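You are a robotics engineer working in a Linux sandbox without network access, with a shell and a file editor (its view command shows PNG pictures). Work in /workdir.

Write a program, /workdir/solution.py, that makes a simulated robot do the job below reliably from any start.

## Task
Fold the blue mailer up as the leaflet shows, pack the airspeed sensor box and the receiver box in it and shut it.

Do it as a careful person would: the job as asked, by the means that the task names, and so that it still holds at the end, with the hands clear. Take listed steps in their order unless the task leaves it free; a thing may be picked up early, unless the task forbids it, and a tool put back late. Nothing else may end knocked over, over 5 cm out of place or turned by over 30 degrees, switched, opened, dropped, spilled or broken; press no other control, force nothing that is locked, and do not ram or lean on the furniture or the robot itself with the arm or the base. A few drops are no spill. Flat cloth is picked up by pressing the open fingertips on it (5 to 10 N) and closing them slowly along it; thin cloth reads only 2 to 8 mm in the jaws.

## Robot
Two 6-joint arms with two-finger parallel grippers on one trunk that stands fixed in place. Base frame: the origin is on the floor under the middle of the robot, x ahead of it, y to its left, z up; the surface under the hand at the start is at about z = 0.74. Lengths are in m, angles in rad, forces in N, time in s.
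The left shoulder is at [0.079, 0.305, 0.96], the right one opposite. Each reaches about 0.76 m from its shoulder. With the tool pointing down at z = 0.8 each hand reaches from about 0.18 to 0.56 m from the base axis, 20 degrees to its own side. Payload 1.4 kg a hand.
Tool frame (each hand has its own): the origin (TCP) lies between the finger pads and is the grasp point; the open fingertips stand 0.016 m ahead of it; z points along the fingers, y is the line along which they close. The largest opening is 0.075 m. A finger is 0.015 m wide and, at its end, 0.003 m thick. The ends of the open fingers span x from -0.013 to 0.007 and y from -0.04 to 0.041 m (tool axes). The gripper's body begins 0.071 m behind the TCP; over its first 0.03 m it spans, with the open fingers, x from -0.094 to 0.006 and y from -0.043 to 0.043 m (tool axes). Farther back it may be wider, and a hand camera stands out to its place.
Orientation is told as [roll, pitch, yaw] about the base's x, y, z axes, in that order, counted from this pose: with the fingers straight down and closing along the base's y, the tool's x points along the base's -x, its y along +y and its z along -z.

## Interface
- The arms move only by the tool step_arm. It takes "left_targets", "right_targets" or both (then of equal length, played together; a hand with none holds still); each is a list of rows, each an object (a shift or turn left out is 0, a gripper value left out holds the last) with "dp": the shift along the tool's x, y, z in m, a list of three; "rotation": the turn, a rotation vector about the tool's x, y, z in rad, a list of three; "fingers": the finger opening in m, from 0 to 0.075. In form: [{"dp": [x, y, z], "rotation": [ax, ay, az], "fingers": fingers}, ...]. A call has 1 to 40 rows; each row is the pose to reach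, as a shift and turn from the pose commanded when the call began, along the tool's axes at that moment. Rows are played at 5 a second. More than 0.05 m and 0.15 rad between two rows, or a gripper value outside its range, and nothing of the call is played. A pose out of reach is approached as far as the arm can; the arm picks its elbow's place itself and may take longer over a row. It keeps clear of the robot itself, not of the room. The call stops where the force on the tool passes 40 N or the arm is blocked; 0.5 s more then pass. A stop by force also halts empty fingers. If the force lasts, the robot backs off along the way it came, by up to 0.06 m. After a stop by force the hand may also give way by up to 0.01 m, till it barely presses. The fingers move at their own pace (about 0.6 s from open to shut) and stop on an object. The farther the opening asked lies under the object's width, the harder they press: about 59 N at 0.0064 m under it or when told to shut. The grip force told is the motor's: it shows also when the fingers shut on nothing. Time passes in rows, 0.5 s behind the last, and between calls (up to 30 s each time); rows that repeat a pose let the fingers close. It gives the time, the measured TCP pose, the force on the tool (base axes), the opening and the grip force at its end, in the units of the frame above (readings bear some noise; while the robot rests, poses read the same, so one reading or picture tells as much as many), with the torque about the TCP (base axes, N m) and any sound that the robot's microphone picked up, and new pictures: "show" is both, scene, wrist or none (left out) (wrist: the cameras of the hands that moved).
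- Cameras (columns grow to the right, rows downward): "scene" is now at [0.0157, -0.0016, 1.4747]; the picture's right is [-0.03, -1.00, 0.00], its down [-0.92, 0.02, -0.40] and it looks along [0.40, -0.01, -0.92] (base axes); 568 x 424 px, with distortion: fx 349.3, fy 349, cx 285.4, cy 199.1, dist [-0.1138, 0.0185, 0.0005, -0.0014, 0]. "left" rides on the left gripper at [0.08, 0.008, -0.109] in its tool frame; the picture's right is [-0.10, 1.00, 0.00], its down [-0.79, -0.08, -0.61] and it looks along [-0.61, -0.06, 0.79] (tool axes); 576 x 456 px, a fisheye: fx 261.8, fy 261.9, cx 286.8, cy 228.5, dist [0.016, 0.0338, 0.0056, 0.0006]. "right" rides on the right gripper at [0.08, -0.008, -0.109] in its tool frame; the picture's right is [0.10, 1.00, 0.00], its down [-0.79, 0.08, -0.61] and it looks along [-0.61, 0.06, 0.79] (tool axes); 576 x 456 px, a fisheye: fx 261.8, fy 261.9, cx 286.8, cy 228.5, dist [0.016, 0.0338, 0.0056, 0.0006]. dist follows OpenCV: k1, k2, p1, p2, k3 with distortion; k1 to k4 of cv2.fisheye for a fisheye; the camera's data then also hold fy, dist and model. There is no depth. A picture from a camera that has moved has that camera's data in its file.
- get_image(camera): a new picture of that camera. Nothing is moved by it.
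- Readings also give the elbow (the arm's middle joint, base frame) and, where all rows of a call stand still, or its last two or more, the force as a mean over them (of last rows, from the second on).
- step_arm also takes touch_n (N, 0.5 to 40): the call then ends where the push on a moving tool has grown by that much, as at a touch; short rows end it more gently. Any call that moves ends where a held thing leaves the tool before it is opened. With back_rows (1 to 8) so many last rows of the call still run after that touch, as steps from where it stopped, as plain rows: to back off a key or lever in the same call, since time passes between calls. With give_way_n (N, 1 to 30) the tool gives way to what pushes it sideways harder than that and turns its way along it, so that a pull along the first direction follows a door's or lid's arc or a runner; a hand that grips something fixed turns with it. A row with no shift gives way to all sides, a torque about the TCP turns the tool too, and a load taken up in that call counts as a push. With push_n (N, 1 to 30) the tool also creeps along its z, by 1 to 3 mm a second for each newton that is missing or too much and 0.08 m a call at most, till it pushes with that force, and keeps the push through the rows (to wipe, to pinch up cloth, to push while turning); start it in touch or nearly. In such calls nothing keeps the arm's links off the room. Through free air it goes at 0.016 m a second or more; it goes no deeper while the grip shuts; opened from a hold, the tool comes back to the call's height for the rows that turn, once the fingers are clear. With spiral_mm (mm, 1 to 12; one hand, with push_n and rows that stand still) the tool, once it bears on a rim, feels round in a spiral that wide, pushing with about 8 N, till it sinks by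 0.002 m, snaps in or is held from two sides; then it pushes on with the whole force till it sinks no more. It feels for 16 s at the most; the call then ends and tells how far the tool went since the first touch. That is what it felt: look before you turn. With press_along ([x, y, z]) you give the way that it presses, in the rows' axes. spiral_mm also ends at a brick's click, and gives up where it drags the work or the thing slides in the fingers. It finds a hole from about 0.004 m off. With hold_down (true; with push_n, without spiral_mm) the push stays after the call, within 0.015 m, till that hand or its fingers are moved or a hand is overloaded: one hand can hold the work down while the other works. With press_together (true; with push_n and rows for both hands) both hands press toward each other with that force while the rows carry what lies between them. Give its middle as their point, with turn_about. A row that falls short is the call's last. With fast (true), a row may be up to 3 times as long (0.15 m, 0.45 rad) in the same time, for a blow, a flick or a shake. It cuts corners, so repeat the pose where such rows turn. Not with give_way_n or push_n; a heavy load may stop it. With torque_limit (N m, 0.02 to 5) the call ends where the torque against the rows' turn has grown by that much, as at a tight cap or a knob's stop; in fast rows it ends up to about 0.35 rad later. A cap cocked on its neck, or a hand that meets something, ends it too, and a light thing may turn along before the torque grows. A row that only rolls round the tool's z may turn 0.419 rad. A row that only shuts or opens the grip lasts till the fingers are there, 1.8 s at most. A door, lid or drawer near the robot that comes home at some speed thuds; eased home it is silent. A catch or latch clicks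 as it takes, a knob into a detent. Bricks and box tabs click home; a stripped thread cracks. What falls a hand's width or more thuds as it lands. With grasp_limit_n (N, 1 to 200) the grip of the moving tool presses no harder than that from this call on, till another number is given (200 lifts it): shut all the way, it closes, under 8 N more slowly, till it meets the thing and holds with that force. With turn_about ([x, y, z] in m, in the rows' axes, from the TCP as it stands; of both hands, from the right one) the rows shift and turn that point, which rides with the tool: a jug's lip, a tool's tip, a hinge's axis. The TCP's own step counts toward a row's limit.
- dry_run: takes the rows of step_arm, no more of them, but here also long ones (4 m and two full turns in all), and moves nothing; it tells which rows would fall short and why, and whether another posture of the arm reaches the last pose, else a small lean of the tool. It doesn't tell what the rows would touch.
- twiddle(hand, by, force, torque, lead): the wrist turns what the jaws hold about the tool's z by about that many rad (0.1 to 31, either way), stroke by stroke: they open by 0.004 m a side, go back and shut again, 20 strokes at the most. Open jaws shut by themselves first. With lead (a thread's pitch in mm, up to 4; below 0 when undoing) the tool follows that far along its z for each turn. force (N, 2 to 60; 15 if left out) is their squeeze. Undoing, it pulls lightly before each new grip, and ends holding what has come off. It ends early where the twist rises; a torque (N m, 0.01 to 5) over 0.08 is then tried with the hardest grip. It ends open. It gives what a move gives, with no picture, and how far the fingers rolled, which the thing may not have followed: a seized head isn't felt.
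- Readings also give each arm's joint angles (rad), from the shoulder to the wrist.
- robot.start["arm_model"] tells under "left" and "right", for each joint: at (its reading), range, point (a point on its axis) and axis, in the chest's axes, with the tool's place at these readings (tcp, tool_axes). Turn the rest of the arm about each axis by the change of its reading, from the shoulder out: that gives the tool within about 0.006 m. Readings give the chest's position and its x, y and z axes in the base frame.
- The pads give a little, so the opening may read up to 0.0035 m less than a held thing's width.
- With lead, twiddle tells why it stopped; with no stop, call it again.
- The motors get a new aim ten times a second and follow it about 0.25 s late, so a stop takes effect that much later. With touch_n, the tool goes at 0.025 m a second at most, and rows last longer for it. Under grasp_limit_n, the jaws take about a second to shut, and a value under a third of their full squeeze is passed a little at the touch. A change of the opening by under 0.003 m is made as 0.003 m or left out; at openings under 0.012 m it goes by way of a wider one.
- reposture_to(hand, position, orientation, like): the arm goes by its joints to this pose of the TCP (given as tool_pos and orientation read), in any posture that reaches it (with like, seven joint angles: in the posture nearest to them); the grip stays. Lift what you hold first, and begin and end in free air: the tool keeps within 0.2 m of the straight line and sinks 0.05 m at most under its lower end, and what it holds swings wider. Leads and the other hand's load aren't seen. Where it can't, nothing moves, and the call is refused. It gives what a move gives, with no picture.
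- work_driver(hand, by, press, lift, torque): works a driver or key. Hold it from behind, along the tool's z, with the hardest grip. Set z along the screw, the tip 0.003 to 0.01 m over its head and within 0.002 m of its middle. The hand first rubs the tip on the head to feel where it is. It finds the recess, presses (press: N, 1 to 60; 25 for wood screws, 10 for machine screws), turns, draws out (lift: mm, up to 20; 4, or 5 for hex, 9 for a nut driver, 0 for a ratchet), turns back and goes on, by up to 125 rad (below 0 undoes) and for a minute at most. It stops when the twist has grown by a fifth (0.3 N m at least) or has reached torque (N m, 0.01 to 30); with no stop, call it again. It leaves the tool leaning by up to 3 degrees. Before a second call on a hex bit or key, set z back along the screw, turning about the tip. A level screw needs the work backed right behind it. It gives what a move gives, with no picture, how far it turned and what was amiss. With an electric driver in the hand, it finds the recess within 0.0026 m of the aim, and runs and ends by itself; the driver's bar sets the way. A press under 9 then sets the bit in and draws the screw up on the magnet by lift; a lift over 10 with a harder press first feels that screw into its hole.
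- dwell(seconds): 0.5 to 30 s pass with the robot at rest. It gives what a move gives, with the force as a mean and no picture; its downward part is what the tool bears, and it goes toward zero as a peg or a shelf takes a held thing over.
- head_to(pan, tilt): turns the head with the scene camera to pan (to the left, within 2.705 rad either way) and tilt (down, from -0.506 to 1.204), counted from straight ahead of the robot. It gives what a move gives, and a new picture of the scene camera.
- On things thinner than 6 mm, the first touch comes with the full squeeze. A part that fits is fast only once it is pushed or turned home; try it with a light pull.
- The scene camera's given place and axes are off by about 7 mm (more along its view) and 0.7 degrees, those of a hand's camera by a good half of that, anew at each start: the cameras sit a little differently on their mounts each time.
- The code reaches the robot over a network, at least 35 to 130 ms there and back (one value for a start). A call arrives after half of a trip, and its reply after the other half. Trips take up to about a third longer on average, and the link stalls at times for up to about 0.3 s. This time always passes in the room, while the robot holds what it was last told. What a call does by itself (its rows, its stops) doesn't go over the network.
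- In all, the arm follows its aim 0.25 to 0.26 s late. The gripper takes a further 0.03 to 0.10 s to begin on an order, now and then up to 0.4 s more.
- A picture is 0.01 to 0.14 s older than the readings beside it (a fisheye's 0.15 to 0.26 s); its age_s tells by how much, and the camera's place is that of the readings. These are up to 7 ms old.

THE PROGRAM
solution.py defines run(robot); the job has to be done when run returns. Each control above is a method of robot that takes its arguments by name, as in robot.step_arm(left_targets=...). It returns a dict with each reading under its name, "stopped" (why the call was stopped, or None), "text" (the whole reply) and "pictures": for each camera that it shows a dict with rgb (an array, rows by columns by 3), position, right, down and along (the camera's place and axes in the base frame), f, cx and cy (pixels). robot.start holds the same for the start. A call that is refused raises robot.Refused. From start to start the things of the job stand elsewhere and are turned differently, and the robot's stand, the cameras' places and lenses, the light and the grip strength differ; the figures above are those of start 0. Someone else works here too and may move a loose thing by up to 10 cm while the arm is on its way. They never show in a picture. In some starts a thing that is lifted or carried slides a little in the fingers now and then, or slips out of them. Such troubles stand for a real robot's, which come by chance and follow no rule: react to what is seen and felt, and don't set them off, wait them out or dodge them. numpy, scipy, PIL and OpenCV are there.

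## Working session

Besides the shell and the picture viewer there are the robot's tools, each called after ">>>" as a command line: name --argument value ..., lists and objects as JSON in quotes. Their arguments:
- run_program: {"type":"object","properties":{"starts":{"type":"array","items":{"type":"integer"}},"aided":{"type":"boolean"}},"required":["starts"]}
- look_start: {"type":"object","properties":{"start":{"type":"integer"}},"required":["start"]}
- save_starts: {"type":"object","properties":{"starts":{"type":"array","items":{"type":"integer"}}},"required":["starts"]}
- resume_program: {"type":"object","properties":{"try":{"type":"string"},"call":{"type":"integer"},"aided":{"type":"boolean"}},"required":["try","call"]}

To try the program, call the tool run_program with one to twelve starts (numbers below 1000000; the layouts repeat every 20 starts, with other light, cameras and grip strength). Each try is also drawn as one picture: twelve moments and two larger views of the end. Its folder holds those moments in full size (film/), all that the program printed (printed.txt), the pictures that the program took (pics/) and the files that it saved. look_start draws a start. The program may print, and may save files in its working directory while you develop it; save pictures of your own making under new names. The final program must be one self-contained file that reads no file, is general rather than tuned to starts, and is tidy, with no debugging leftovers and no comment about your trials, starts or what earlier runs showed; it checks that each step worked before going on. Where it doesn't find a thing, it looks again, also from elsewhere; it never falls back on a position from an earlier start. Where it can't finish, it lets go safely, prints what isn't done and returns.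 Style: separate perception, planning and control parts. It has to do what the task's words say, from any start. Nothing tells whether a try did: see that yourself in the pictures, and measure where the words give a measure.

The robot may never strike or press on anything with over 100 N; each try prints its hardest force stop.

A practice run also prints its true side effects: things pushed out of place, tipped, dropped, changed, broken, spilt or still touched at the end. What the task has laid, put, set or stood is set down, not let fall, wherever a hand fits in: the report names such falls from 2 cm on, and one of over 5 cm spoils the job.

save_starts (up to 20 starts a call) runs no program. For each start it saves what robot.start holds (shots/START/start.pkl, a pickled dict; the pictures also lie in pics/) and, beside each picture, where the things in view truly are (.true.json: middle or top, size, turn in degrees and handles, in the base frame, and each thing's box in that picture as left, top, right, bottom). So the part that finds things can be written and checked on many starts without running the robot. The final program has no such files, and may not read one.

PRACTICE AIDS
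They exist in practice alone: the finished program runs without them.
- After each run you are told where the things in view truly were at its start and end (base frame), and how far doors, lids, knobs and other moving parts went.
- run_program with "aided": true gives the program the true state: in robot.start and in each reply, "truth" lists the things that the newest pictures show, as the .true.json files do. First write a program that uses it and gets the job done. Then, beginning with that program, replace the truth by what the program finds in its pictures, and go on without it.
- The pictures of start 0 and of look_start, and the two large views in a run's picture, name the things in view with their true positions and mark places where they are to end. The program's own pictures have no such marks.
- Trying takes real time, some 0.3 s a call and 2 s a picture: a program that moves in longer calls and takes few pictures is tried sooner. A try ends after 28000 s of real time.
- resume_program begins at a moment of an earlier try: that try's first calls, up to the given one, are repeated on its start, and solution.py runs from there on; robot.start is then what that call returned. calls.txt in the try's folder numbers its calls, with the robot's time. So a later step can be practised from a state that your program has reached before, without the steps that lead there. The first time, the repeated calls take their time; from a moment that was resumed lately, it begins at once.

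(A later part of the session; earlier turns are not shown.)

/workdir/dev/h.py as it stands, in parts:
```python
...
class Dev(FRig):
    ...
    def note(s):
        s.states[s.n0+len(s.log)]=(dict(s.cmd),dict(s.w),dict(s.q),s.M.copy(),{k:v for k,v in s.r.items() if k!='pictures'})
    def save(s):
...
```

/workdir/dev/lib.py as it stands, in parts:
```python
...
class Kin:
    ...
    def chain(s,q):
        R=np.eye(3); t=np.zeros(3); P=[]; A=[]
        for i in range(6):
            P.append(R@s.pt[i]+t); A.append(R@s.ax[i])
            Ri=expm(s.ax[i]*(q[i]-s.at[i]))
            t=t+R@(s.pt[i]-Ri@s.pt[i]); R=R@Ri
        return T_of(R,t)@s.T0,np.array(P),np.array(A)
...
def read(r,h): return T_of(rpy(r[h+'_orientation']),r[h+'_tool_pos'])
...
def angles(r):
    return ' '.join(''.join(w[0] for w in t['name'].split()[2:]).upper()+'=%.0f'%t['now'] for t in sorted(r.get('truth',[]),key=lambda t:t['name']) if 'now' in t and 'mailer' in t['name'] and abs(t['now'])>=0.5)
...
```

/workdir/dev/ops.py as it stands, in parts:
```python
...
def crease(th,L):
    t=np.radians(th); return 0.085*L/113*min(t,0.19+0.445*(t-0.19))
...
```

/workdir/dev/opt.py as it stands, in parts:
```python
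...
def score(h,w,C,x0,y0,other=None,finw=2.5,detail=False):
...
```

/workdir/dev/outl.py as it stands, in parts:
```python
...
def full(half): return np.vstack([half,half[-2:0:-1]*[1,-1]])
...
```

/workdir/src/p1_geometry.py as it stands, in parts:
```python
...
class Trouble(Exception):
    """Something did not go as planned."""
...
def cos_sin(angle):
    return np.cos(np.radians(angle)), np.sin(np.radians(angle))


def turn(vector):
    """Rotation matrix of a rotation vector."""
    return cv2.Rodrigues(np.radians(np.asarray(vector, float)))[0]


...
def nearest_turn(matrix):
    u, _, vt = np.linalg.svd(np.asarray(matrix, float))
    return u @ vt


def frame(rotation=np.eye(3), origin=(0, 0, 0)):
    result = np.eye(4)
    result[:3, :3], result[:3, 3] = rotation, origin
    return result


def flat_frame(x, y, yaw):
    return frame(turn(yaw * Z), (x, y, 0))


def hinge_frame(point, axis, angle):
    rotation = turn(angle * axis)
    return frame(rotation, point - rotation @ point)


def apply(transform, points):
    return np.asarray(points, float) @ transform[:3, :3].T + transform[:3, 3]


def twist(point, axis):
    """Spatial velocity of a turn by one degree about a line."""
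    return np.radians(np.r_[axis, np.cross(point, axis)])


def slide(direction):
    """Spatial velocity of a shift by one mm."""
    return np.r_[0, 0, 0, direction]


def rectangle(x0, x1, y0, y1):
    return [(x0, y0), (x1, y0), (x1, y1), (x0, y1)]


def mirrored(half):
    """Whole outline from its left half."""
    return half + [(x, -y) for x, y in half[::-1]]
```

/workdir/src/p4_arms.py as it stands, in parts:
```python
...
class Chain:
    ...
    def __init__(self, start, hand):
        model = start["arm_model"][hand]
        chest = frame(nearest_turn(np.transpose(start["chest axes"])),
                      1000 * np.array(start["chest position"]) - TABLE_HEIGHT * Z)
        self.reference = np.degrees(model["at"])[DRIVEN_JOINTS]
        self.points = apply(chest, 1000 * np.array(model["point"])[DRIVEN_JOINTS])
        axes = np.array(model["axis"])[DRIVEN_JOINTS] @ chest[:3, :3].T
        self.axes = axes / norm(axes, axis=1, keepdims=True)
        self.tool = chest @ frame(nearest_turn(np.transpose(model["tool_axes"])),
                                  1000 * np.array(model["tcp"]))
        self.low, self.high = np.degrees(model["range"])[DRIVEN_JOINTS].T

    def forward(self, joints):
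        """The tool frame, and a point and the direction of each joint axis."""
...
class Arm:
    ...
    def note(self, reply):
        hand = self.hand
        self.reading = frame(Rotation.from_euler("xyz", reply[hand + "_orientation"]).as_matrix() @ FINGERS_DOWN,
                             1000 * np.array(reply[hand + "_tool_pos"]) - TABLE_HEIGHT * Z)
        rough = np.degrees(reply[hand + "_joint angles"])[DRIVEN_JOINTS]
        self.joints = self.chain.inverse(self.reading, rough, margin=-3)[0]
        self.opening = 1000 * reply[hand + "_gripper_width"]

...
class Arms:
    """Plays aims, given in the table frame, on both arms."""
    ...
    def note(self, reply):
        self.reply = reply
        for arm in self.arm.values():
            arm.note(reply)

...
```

View /workdir/tmp/a.png

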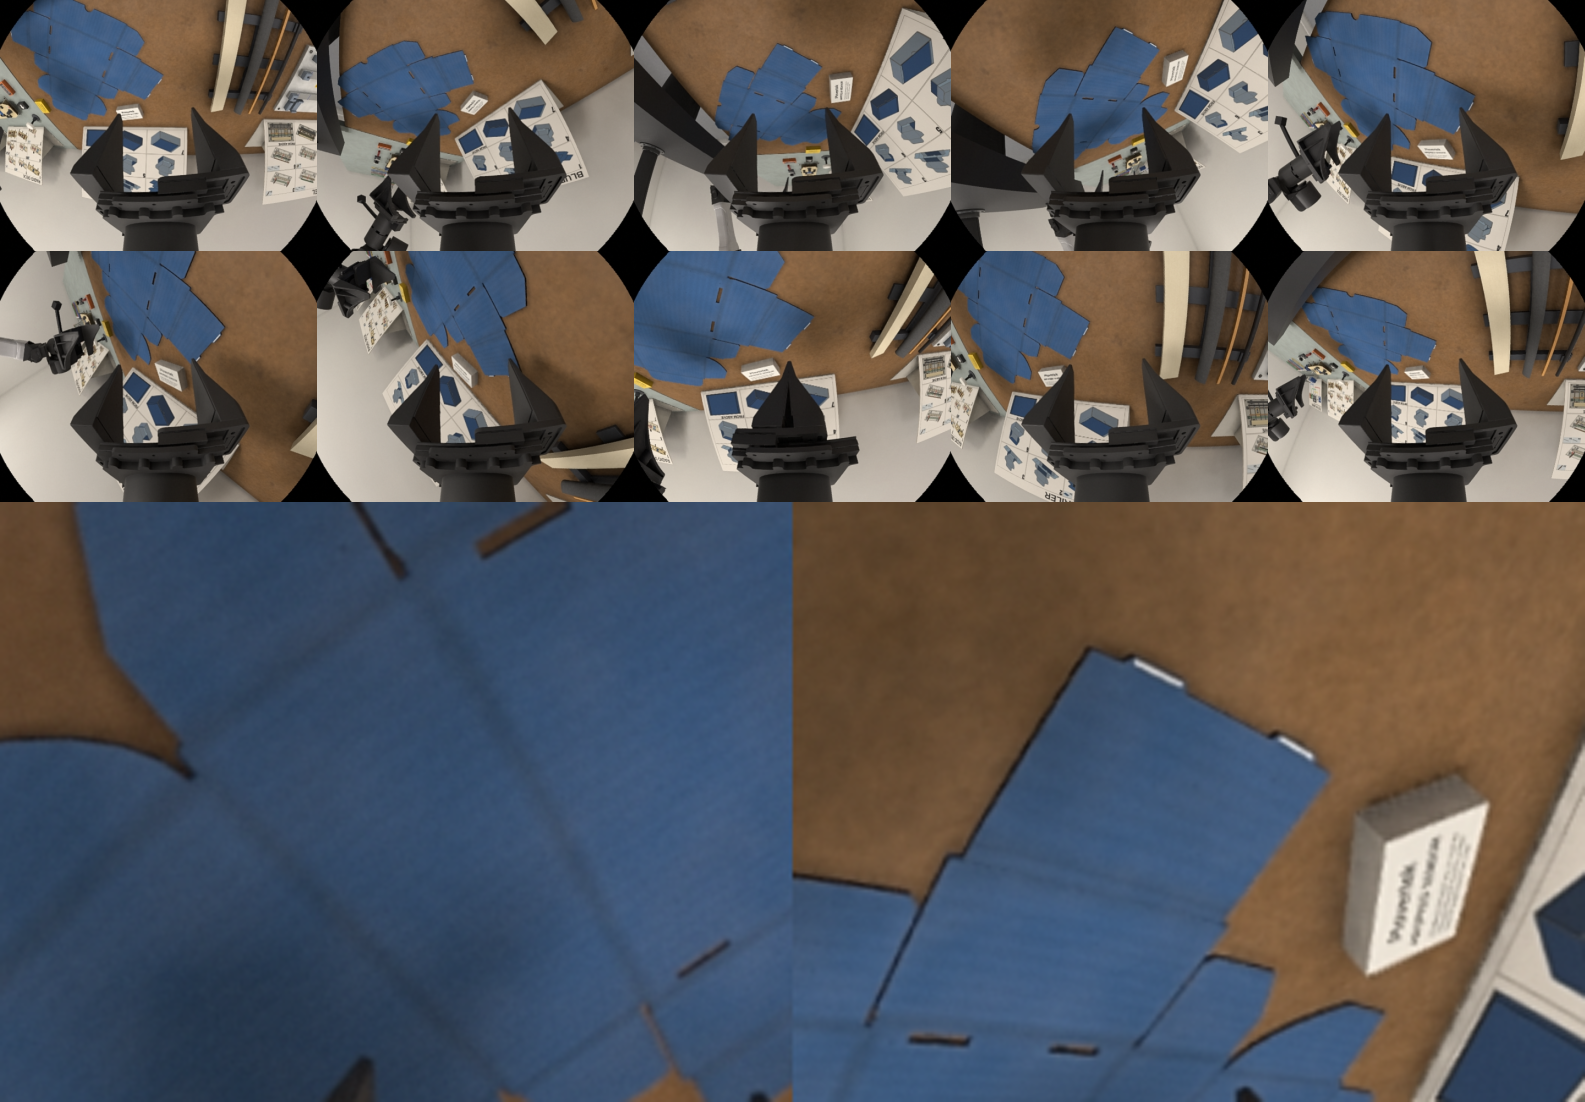

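```bash
cd /workdir/src && cat > p2_models.py <<'E'
# ----------------------------------------------------------------------------------------
# Shapes of the mailer, the boxes and the hands
# ----------------------------------------------------------------------------------------

CARD = 2.6
WALL_X, SIDE_Y, WALL_HEIGHT = 56.4, 93.2, 63.1
LID_X, TUCK_X = 119.3, 229.2
EAR_Y, INNER_Y, INNER_END, WING_Y, WING_END = 90.0, 163.0, 223.6, 82.0, 136.0


@dataclass
class Panel:
    """A piece of the flat blank, hinged on its parent."""
    parent: str
    pivot: np.ndarray
    axis: np.ndarray
    outline: np.ndarray


def make_panels():
    """The floor, walls, lid and tuck, and the side panels named "left ear" and so on."""
    def panel(parent, x, y, axis, outline):
        return Panel(parent, vec(x, y, CARD / 2), axis, np.array(outline, float))

    panels = {
        "floor": panel(None, 0, 0, Z, rectangle(-WALL_X, WALL_X, -SIDE_Y, SIDE_Y)),
        "front": panel("floor", -WALL_X, 0, Y, mirrored(
            [(-109.5, 2), (-112.4, 7), (-119.5, 10), (-119.5, EAR_Y), (-WALL_X, EAR_Y)])),
        "back": panel("floor", WALL_X, 0, -Y, rectangle(WALL_X, LID_X, -EAR_Y, EAR_Y)),
        "lid": panel("back", LID_X, 0, -Y, rectangle(LID_X, TUCK_X, -WING_Y, WING_Y)),
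        "tuck": panel("lid", TUCK_X, 0, -Y, mirrored(
            [(TUCK_X, 77.6), (268, 77.6), (278, 75), (285.3, 67.6), (288, 57.6)])),
    }
    ear = [(59.6, EAR_Y), (117.2, EAR_Y), (115.6, 119), (101.2, 141.6), (60, 141.6)]
    wing = [(120.4, WING_Y), (126.8, 100), (135, 111.5), (144, 120), (156, 129), (168.8, WING_END),
            (204, WING_END), (223, 84), (223, WING_Y)]
    for side in HANDS:
        for name, parent, y, outline in (
                ("back ear", "back", EAR_Y, ear),
                ("front ear", "front", EAR_Y, [(-x, y) for x, y in ear]),
                ("outer", "floor", SIDE_Y, rectangle(-57.2, 57.2, SIDE_Y, 156.3)),
                ("top", side + " outer", 156.3, rectangle(-53.4, 53.4, 156.3, INNER_Y)),
                ("inner", side + " top", INNER_Y,
                 [(-53.4, INNER_Y), (53.4, INNER_Y), (50.6, INNER_END), (-50.6, INNER_END)]),
                ("wing", "lid", WING_Y, wing)):
            panels[f"{side} {name}"] = panel(parent, 0, SIGN[side] * y, SIGN[side] * X,
                                             np.array(outline) * [1, SIGN[side]])
    return panels


PANELS = make_panels()
PANEL_NUMBER = {name: number for number, name in enumerate(PANELS)}


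def carried_by(crease):
    """Names of the panels that turn with a crease."""
    return [crease] + [name for child, panel in PANELS.items() if panel.parent == crease
                       for name in carried_by(child)]


def panel_frames(angles, pose=np.eye(4)):
    """For each panel, the frame that takes its points from the flat blank to where they are."""
    frames = {None: pose}
    for name, panel in PANELS.items():
        frames[name] = frames[panel.parent] @ hinge_frame(panel.pivot, panel.axis, angles.get(name, 0))
    return {name: frames[name] for name in PANELS}


class Blank:
    """The flat blank as a map of its panels and as points along their edges."""
    CORNER = vec(-130, -235)

    def __init__(self):
        self.map = np.full((860, 940), -1, np.int16)
        points, normals, owners = [], [], []
        for number, panel in enumerate(PANELS.values()):
            corners = panel.outline
            cv2.fillPoly(self.map, [np.int32(2 * (corners - self.CORNER))[:, ::-1]], number)
            way = np.sign(cv2.contourArea(np.float32(corners), oriented=True))
            for a, b in zip(corners, np.roll(corners, -1, 0)):
                count = int(norm(b - a) / 5)
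                for t in (np.arange(count) + 0.5) / max(count, 1):
                    points.append([*(a + t * (b - a)), CARD / 2])
                    normals.append(way * vec(b[1] - a[1], a[0] - b[0], 0) / norm(b - a))
                    owners.append(number)
        self.points, self.normals, self.owners = np.array(points), np.array(normals), np.array(owners)
        self.cut = self.panel_at(self.points + 1.2 * self.normals) < 0
        self.rims = [np.array([[*(a + t * (b - a)), CARD / 2]
                               for a, b in zip(panel.outline, np.roll(panel.outline, -1, 0))
                               for t in np.arange(0, 1, 1 / (1 + int(norm(b - a) / 25)))])
                     for panel in PANELS.values()]

    def panel_at(self, points):
        cell = np.clip(2 * (points[:, :2] - self.CORNER), 0, np.array(self.map.shape) - 1).astype(int)
        return self.map[cell[:, 0], cell[:, 1]]

    def depth(self, frames, eye, points):
        """How far along the ray to each point the first panel is met; 1 is at the point."""
        nearest = np.full(len(points), np.inf)
        for number, placed in enumerate(frames.values()):
            origin = apply(inv(placed), eye)
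            rays = (points - eye) @ placed[:3, :3]
            along = (CARD / 2 - origin[2]) / (rays[:, 2] + 1e-9)
            hit = (along > 0) & (self.panel_at(origin + along[:, None] * rays) == number)
            nearest = np.where(hit, np.minimum(nearest, along), nearest)
        return nearest


BLANK = Blank()


@dataclass
class Mailer:
    """Where the mailer is (x, y, yaw) and how far each crease is folded."""
    place: np.ndarray
    angles: dict = field(default_factory=dict)

    @property
    def pose(self):
        return flat_frame(*self.place)

    @property
    def frames(self):
        return panel_frames(self.angles, self.pose)

    def __getitem__(self, crease):
        return self.angles.get(crease, 0.0)

    def folded(self, angles):
        return Mailer(self.place, {**self.angles, **angles})

    def faces(self):
        return [apply(placed, rim) for placed, rim in zip(self.frames.values(), BLANK.rims)]


@dataclass
class Item:
    """A box to be packed; its place is x, y and the yaw of its long side."""
    name: str
    colour: str
    size: np.ndarray
    place: np.ndarray = None

    def corners(self, place):
        return apply(flat_frame(*place), block(*(self.size[0] / 2 * vec(-1, 1)),
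                                               *(self.size[1] / 2 * vec(-1, 1)), 0, self.size[2]))


def block(x0, x1, y0, y1, z0, z1):
    return np.array([(x, y, z) for x in (x0, x1) for y in (y0, y1) for z in (z0, z1)], float)


def hand_parts(opening):
    """Convex pieces of a hand, in its tool frame."""
    parts = [block(-94, 6, -43, 43, -101, -71), block(-77, -11, -33, 33, -270, -101)]
    for sign in (1, -1):
        sections = [[(x, sign * (opening / 2 + y), z) for x in (x0, x1) for y in (0, thickness)]
                    for z, x0, x1, thickness in ((14, -8, 3, 2.5), (-12, -29, 4, 6), (-42, -55, 6, 17),
                                                 (-58, -99, 7, 23), (-72, -99, 8, 23))]
        parts += [np.array(a + b, float) for a, b in zip(sections, sections[1:])]
    return parts

E
cat > p3_vision.py <<'E'
# ----------------------------------------------------------------------------------------
# Perception
# ----------------------------------------------------------------------------------------

JOINT_PLAY = vec(0.1, 0.12, 0.15, 0.3, 0.3, 0.3)      # scatter of the true joints from view to view
OFFSET_SPREAD = vec(2, 2, 2, 3, 3, 3)
MOUNT_SPREAD = vec(3, 3, 3, 0.4, 0.4, 0.4)


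class View:
    """One picture of a hand camera, with the arms as they stood."""

    def __init__(self, arms, hand):
        picture = arms.reply["pictures"][hand]
        self.arm, self.picture = arms[hand], picture
        self.joints, self.play = self.arm.joints, np.zeros(6)
        axes = nearest_turn(np.transpose([picture["right"], picture["down"], picture["along"]]))
        self.on_tool = inv(self.arm.reading) @ frame(axes, 1000 * np.array(picture["position"]) - TABLE_HEIGHT * Z)
        self.stance = [(arm, arm.joints, arm.opening) for arm in arms.arm.values()]
        red, green, blue = np.moveaxis(cv2.GaussianBlur(picture["rgb"].astype(np.float32), (0, 0), 0.7), 2, 0)
        self.contrast = blue - red
        self.blueness = (blue - red) / (blue + red + 10)
        self.yellowness = (green - blue) / (green + blue + 10)
        self.redness = (red - green) / (red + green + 10)
        self.brightness = (red + green + blue) / 3
        self.locate()
        self.mask_robot()

    def locate(self):
        """Places the camera by the arm's calibration."""
        arm = self.arm
        tool, points, axes = arm.chain.forward(self.joints + arm.offsets + self.play)
        self.camera = tool @ self.on_tool @ frame(turn(arm.mount[3:]), arm.mount[:3])
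        self.eye, own_axes = self.camera[:3, 3], self.camera[:3, :3].T
        self.joint_twists = np.array([twist(point, axis) for point, axis in zip(points, axes)])
        self.mount_twists = np.array([slide(axis) for axis in own_axes] + [twist(self.eye, axis) for axis in own_axes])

    def project(self, points):
        x, y, z = np.moveaxis((points - self.eye) @ self.camera[:3, :3], -1, 0)
        radius = np.hypot(x, y) + 1e-9
        angle = np.minimum(np.arctan2(radius, z), 1.7)
        lens = self.picture
        scale = angle * np.polyval([*lens["dist"][3::-1], 1], angle ** 2) / radius
        return np.stack([lens["f"] * x * scale + lens["cx"], lens["fy"] * y * scale + lens["cy"]], -1)

    def mask_robot(self):
        """Marks the pixels that show neither the robot nor the lens's dark rim."""
        usable = np.zeros(self.brightness.shape, np.uint8)
        cv2.circle(usable, (int(self.picture["cx"]), int(self.picture["cy"])), 295, 1, -1)
        for arm, joints, opening in self.stance:
            tool = arm.chain.forward(joints + arm.offsets)[0]
            parts = hand_parts(opening) + ([] if arm is self.arm else [block(55, 105, -25, 25, -145, -95)])
            for part in parts:
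                cloud = np.vstack([part] + [(part + np.roll(part, k, 0)) / 2 for k in range(1, 5)])
                cloud = apply(tool, cloud)
                cloud = cloud[(cloud - self.eye) @ self.camera[:3, 2] > 0]
                if len(cloud) > 2:
                    cv2.fillConvexPoly(usable, cv2.convexHull(np.int32(self.project(cloud))), 0)
        self.usable = cv2.erode(usable, np.ones((7, 7), np.uint8), borderValue=0).astype(np.float32)
        self.evidence = {}

    def share(self, colour):
        """For each pixel, from 0 to 1, whether it has that colour."""
        def ramp(values, low, high):
            return np.clip((values - low) / (high - low), 0, 1)

        if colour == "blue":
            return ramp(self.blueness, 0.1, 0.2)
        yellow = ramp(self.yellowness - 2.2 * self.redness, 0.0, 0.12) * ramp(self.yellowness, 0.15, 0.25)
        if colour == "yellow":
            return yellow
        if colour == "brown":
            return ramp(-self.blueness, 0.14, 0.22) * (1 - yellow)
        return ramp(-np.abs(self.blueness + 0.03), -0.2, -0.13) * ramp(self.brightness, 35, 60)

    def agreement(self, colour, polygons):
        """Pixels of that colour under the polygons, less the others there."""
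        if colour not in self.evidence:
            self.evidence[colour] = cv2.resize((2 * self.share(colour) - 1) * self.usable, None, fx=0.5, fy=0.5,
                                               interpolation=cv2.INTER_AREA)
        cover = np.zeros(self.evidence[colour].shape, np.uint8)
        for polygon in polygons:
            cv2.fillPoly(cover, [np.int32(8 * polygon - 4)], 1, shift=4)
        return float((cover * self.evidence[colour]).sum())

    def sample(self, image, pixels):
        return map_coordinates(image, [pixels[..., 1], pixels[..., 0]], order=1)

    def expected_edges(self, mailer, names):
        """Points of these panels at which a blue face should be seen to end, and their way across the edge."""
        frames = mailer.frames
        chosen = np.isin(BLANK.owners, [PANEL_NUMBER[name] for name in names])
        owners, cut = BLANK.owners[chosen], BLANK.cut[chosen, None]
        placed = np.array(list(frames.values()))[owners]
        middle = np.einsum("nij,nj->ni", placed[:, :3, :3], BLANK.points[chosen]) + placed[:, :3, 3]
        outward = np.einsum("nij,nj->ni", placed[:, :3, :3], BLANK.normals[chosen])
        distance = norm(self.eye - middle, axis=1, keepdims=True)
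        sight = (self.eye - middle) / distance
        facing = (placed[:, :3, 2] * sight).sum(1, keepdims=True)
        face = placed[:, :3, 2] * np.sign(facing)
        across = np.cross(np.cross(face, outward), sight)
        across /= norm(across, axis=1, keepdims=True) + 1e-9
        points = middle + CARD / 2 * np.where(cut, face, across)
        pixel = distance / self.picture["f"]
        open_view = BLANK.depth(frames, self.eye, points - 2 * pixel * across) > 1 - (3 + 3 / np.abs(facing[:, 0]).clip(0.2)) / distance[:, 0]
        beyond = BLANK.depth(frames, self.eye, points + 3 * pixel * across)
        rim_shows = cut[:, 0] & (CARD * (outward * sight).sum(1) > 1.3 * pixel[:, 0]) & (beyond > 1 - 4 / distance[:, 0])
        keep = open_view & (np.isinf(beyond) | rim_shows) & (np.abs(facing[:, 0]) > 0.12)
        keep &= self.sample(self.usable, self.project(points)) > 0.99
        return points[keep], across[keep], np.cross(face, outward)[keep], owners[keep]

    def find_edges(self, mailer, reach, names=PANELS):
        """How many pixels beyond each expected edge the nearest real one lies (NaN for none),
        and how the expected one moves with a twist of its panel."""
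        points, across, along, owners = self.expected_edges(mailer, names)
        pixels = self.project(points)
        slope = np.stack([self.project(points + 0.1 * axis) - pixels for axis in (X, Y, Z)], -1) / 0.1
        normal = np.einsum("nij,nj->ni", slope, along)[:, ::-1] * [1, -1]
        normal *= np.sign(np.einsum("ni,nij,nj->n", normal, slope, across))[:, None] / (norm(normal, axis=1, keepdims=True) + 1e-9)
        steps = np.arange(-reach - 3.0, reach + 3.5)
        lines = pixels[:, None] + steps[:, None] * normal[:, None]
        contrast, blue, usable = (self.sample(image, lines) for image in (self.contrast, self.blueness, self.usable))
        fall = contrast[:, :-2] - contrast[:, 2:]
        before, here, after = fall[:, 1:-3], fall[:, 2:-2], fall[:, 3:-1]
        inside, outside = blue[:, 1:-5], np.minimum(blue[:, 4:-2], blue[:, 5:-1])
        found = (here >= before) & (here > after) & (inside > 0.15) & (outside < 0.45 * inside) & (usable[:, 6:] > 0.99)
        where = steps[3:-3] + 0.5 * (after - before) / np.maximum(2 * here - before - after, 1e-6)
        where = np.where(found, where, np.inf)
        offsets = where[np.arange(len(where)), np.abs(where).argmin(1)] if len(where) else np.zeros(0)
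        gradient = np.einsum("ni,nij->nj", normal, slope)
        return np.where(np.isfinite(offsets), offsets, np.nan), np.hstack([np.cross(points, gradient), gradient]), owners


def climb(score, values, steps, rounds=4):
    """Pattern search for the highest score, halving the steps from round to round."""
    values, best = np.array(values, float), score(values)
    for scale in 0.5 ** np.arange(rounds):
        for _ in range(12):
            before = best
            for step in np.diag(steps) * scale:
                for trial in (values + step, values - step):
                    if (result := score(trial)) > best:
                        values, best = trial, result
                        break
            if best == before:
                break
    return values, best


def mailer_agreement(views, mailer):
    faces = mailer.faces()
    points, splits = np.vstack(faces), np.cumsum([len(face) for face in faces])[:-1]
    return sum(view.agreement("blue", np.split(view.project(points), splits)) for view in views)


def fit_edges(views, mailer, spreads, reaches, calibrate=False):
    """Fits the mailer's place, the creases named in `spreads` and, if asked, the arms' calibration.

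    Returns the mailer, the share of its expected edges that was seen, and each crease's uncertainty.
    """
    creases, first = list(spreads), mailer
    arms = list(dict.fromkeys(view.arm for view in views)) if calibrate else []
    spread = np.concatenate([[50, 50, 20], list(spreads.values())] + [np.r_[OFFSET_SPREAD, MOUNT_SPREAD] for _ in arms]
                            + [JOINT_PLAY for _ in views])
    arm_start = 3 + len(creases)
    view_start = arm_start + 12 * len(arms)
    values = np.concatenate([np.zeros(arm_start)] + [np.r_[arm.offsets, arm.mount] for arm in arms]
                            + [view.play for view in views])
    for reach in reaches:
        frames = mailer.frames
        place_twists = np.array([slide(X), slide(Y), twist(mailer.pose[:3, 3], Z)])
        rows, offsets = [], []
        for number, view in enumerate(views):
            found, wrench, owners = view.find_edges(mailer, reach)
            jacobian = np.zeros((len(found), len(values)))
            jacobian[:, :3] = wrench @ place_twists.T
            for column, name in enumerate(creases, 3):
                hinge = twist(apply(frames[name], PANELS[name].pivot), frames[name][:3, :3] @ PANELS[name].axis)
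                jacobian[:, column] = wrench @ hinge * np.isin(owners, [PANEL_NUMBER[n] for n in carried_by(name)])
            if calibrate:
                column = arm_start + 12 * arms.index(view.arm)
                jacobian[:, column:column + 12] = -wrench @ np.vstack([view.joint_twists, view.mount_twists]).T
            jacobian[:, view_start + 6 * number:][:, :6] = -wrench @ view.joint_twists.T
            rows.append(jacobian)
            offsets.append(found)
        offsets = np.concatenate(offsets)
        seen = ~np.isnan(offsets)
        jacobian, offsets = np.vstack(rows)[seen], offsets[seen]
        scale, step = max(reach / 4, 0.7), np.zeros(len(values))
        for _ in range(5):
            weight = 1 / (1 + ((offsets - jacobian @ step) / scale) ** 2) / (2 * scale) ** 2
            information = (jacobian.T * weight) @ jacobian + np.diag(spread ** -2.0)
            step = np.linalg.solve(information, (jacobian.T * weight) @ offsets - values / spread ** 2)
        values += step
        mailer = Mailer(first.place + values[:3], {**first.angles, **{
            name: first[name] + change for name, change in zip(creases, values[3:])}})
        for arm, part in zip(arms, values[arm_start:view_start].reshape(-1, 12)):
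            arm.offsets, arm.mount = part[:6].copy(), part[6:].copy()
        for view, play in zip(views, values[view_start:].reshape(-1, 6)):
            view.play = play.copy()
            view.locate()
    share = (np.abs(offsets - jacobian @ step) < 1.5).sum() / max(len(seen), 1)
    return mailer, share, dict(zip(creases, np.sqrt(np.diag(inv(information)))[3:]))


class TableMap:
    """A grid over the table in reach, onto which views are laid."""
    STEP = 4.0
    CORNER = vec(100, -480)

    def __init__(self):
        self.cells = np.dstack(np.meshgrid(np.arange(100, 760, self.STEP), np.arange(-480, 480, self.STEP), indexing="ij"))

    def votes(self, views, colours, height):
        """For each cell, the share of the views that show one of the colours at that height over it."""
        points = np.dstack([self.cells, np.full(self.cells.shape[:2], height)])
        total, count = 0, 0.02
        for view in views:
            pixels = view.project(points)
            weight = view.sample(view.usable, pixels) * ((view.eye[2] - height) / norm(view.eye - points, axis=2)) ** 2
            total += weight * view.sample(np.minimum(sum(view.share(colour) for colour in colours), 1), pixels)
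            count += weight
        return total / count


TABLE = TableMap()


def find_blank(views):
    """Finds the flat blank and, from its edges in all the views, calibrates both arms."""
    blue = TABLE.votes(views, ["blue"], CARD) > 0.6
    count, labels, stats, _ = cv2.connectedComponentsWithStats(blue.astype(np.uint8))
    if count < 2:
        raise Trouble("the mailer is not to be seen")
    middle = TABLE.cells[labels == 1 + stats[1:, cv2.CC_STAT_AREA].argmax()].mean(0)
    guesses = [vec(*(middle - 55 * np.array(cos_sin(yaw))), yaw) for yaw in range(-180, 180, 15)]
    guess = max(guesses, key=lambda place: mailer_agreement(views[:6], Mailer(place)))
    place, _ = climb(lambda place: mailer_agreement(views, Mailer(place)), guess, [16, 16, 6], rounds=2)
    mailer, _, _ = fit_edges(views, Mailer(place), {}, (40, 30, 20, 14, 10, 6), calibrate=True)
    for view in views:
        view.mask_robot()
    return fit_edges(views, mailer, {}, (8, 5, 3, 3), calibrate=True)[:2]

E
cd /workdir; cat > dev/real.py <<'E'
import glob,pickle,time,sys,os
for f in sorted(glob.glob('/workdir/src/p*.py')): exec(compile(open(f).read(),f,'exec'))
np.set_printoptions(precision=2,suppress=True,linewidth=200)
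class Still:
    def __init__(s,st): s.start=st
def tru(r,n):
    for t in r.get('truth',[]):
        if t['name']==n: return t
def overlay(view,mailer,reach=3,extra=()):
    im=cv2.resize((255*(view.picture['rgb'][...,::-1]/255.)**0.75).astype(np.uint8),None,fx=2,fy=2,interpolation=cv2.INTER_CUBIC)
    im[cv2.resize(view.usable,None,fx=2,fy=2)<0.5,2]+=50
    p=view.expected_edges(mailer,PANELS)[0]; o=view.find_edges(mailer,reach)[0]
    for (u,v),d in zip(view.project(p),o): cv2.circle(im,(int(2*u+.5),int(2*v+.5)),2,(0,255,0) if abs(d)<1.5 else (0,0,255),-1)
    for P in extra: cv2.polylines(im,[cv2.convexHull(np.int32(2*view.project(P)))],True,(255,0,255))
    return im
def survey(s,run='077'):
    st,L=pickle.load(open(f'/workdir/runs/{run}_start{s}/log.pkl','rb')); A=Arms(Still(st)); V=[]
    for r,_ in L:
        A.note(r); V+=[View(A,h) for h in HANDS]
    return st,A,V
E
cat > tmp/t6.py <<'E'
exec(open('/workdir/dev/real.py').read())
out={}
for s in (0,2,7,11,12,14):
    t0=time.time(); st,A,V=survey(s); t1=time.time(); m,sh=find_blank(V); t=tru(st,'blue mailer')
    print(s,'t %.1f %.1f'%(t1-t0,time.time()-t1),'share %.2f'%sh,m.place-[*(1000*np.array(t['centre'][:2])),t['yaw']+90])
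    for h in HANDS: print('  ',A[h].offsets,A[h].mount,np.std([v.play for v in V if v.arm is A[h]],0))
    out[s]=(m,{h:(A[h].offsets,A[h].mount) for h in HANDS},[v.play for v in V])
    if s==12: cv2.imwrite('tmp/a.png',np.hstack([overlay(V[i],m)[:620,150:1000] for i in (6,9)]))
pickle.dump(out,open('tmp/cal.pkl','wb'))
E
python tmp/t6.py
```

```text
0 t 0.1 1.4 share 0.94 [-17.37 -14.23  -3.36]
   [ 2.96 -0.53 -0.1  -2.39 -1.44 -2.04] [ 0.89  2.09 -2.17  0.    0.01  0.01] [0.05 0.02 0.05 0.1  0.15 0.08]
   [-3.83 -0.21  1.17  5.55  0.84  0.38] [ 3.51 -4.98 10.74 -0.22  0.47  0.18] [0.04 0.08 0.08 0.15 0.24 0.09]
2 t 0.2 1.3 share 0.90 [-1.73 -1.78 -0.28]
   [ 0.33 -0.13 -0.12  0.32  1.14  4.19] [ 3.15  0.35  3.8  -0.12  0.13 -0.15] [0.04 0.08 0.09 0.08 0.11 0.13]
   [-0.6  -0.3   0.74  0.5  -0.39  0.19] [ 0.83 -1.54 -3.74 -0.07  0.26  0.17] [0.06 0.04 0.04 0.08 0.13 0.12]
7 t 0.1 1.6 share 0.90 [1.88 8.54 0.76]
   [-1.   -0.21  0.12  0.63  0.89 -2.42] [ 0.48 -2.12  3.22 -0.26  0.13  0.13] [0.05 0.07 0.06 0.09 0.17 0.11]
   [ 0.92 -0.56  0.67 -2.36  0.07  4.75] [-1.29 -0.65  1.55  0.01  0.21  0.33] [0.05 0.02 0.04 0.06 0.11 0.08]
11 t 0.1 1.5 share 0.93 [-9.48  3.57  0.57]
   [-1.35 -0.04 -0.03  4.13 -1.76 -8.09] [ 1.1   1.42 -1.14  0.06 -0.1   0.05] [0.05 0.05 0.06 0.09 0.14 0.08]
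   [ 0.95 -0.36  0.62  1.6   1.81  6.03] [ 4.11 -6.83  0.46  0.4  -0.13 -0.16] [0.03 0.08 0.07 0.06 0.1  0.1 ]
12 t 0.1 1.6 share 0.91 [13.61 19.1   4.01]
   [-2.83 -0.45  0.48  1.88  2.86 -0.96] [ 1.33 -0.65 -2.15  0.32 -0.05 -0.09] [0.05 0.04 0.05 0.08 0.15 0.1 ]
   [ 3.41 -0.59  0.25 -6.82  0.24  1.11] [ 2.85  4.89 -7.68 -0.19 -0.19 -0.26] [0.04 0.06 0.07 0.13 0.11 0.12]
14 t 0.1 1.5 share 0.91 [-3.44  2.45 -0.04]
   [ 0.47 -0.07 -0.23  1.5   1.47 -3.43] [-7.24 -2.19 -0.84 -0.06 -0.01  0.42] [0.05 0.07 0.07 0.08 0.08 0.1 ]
   [-0.1   0.44 -0.4   1.25 -0.75 -1.44] [-0.32 -0.9   4.51 -0.3   0.1   0.06] [0.07 0.04 0.06 0.09 0.16 0.09]
```

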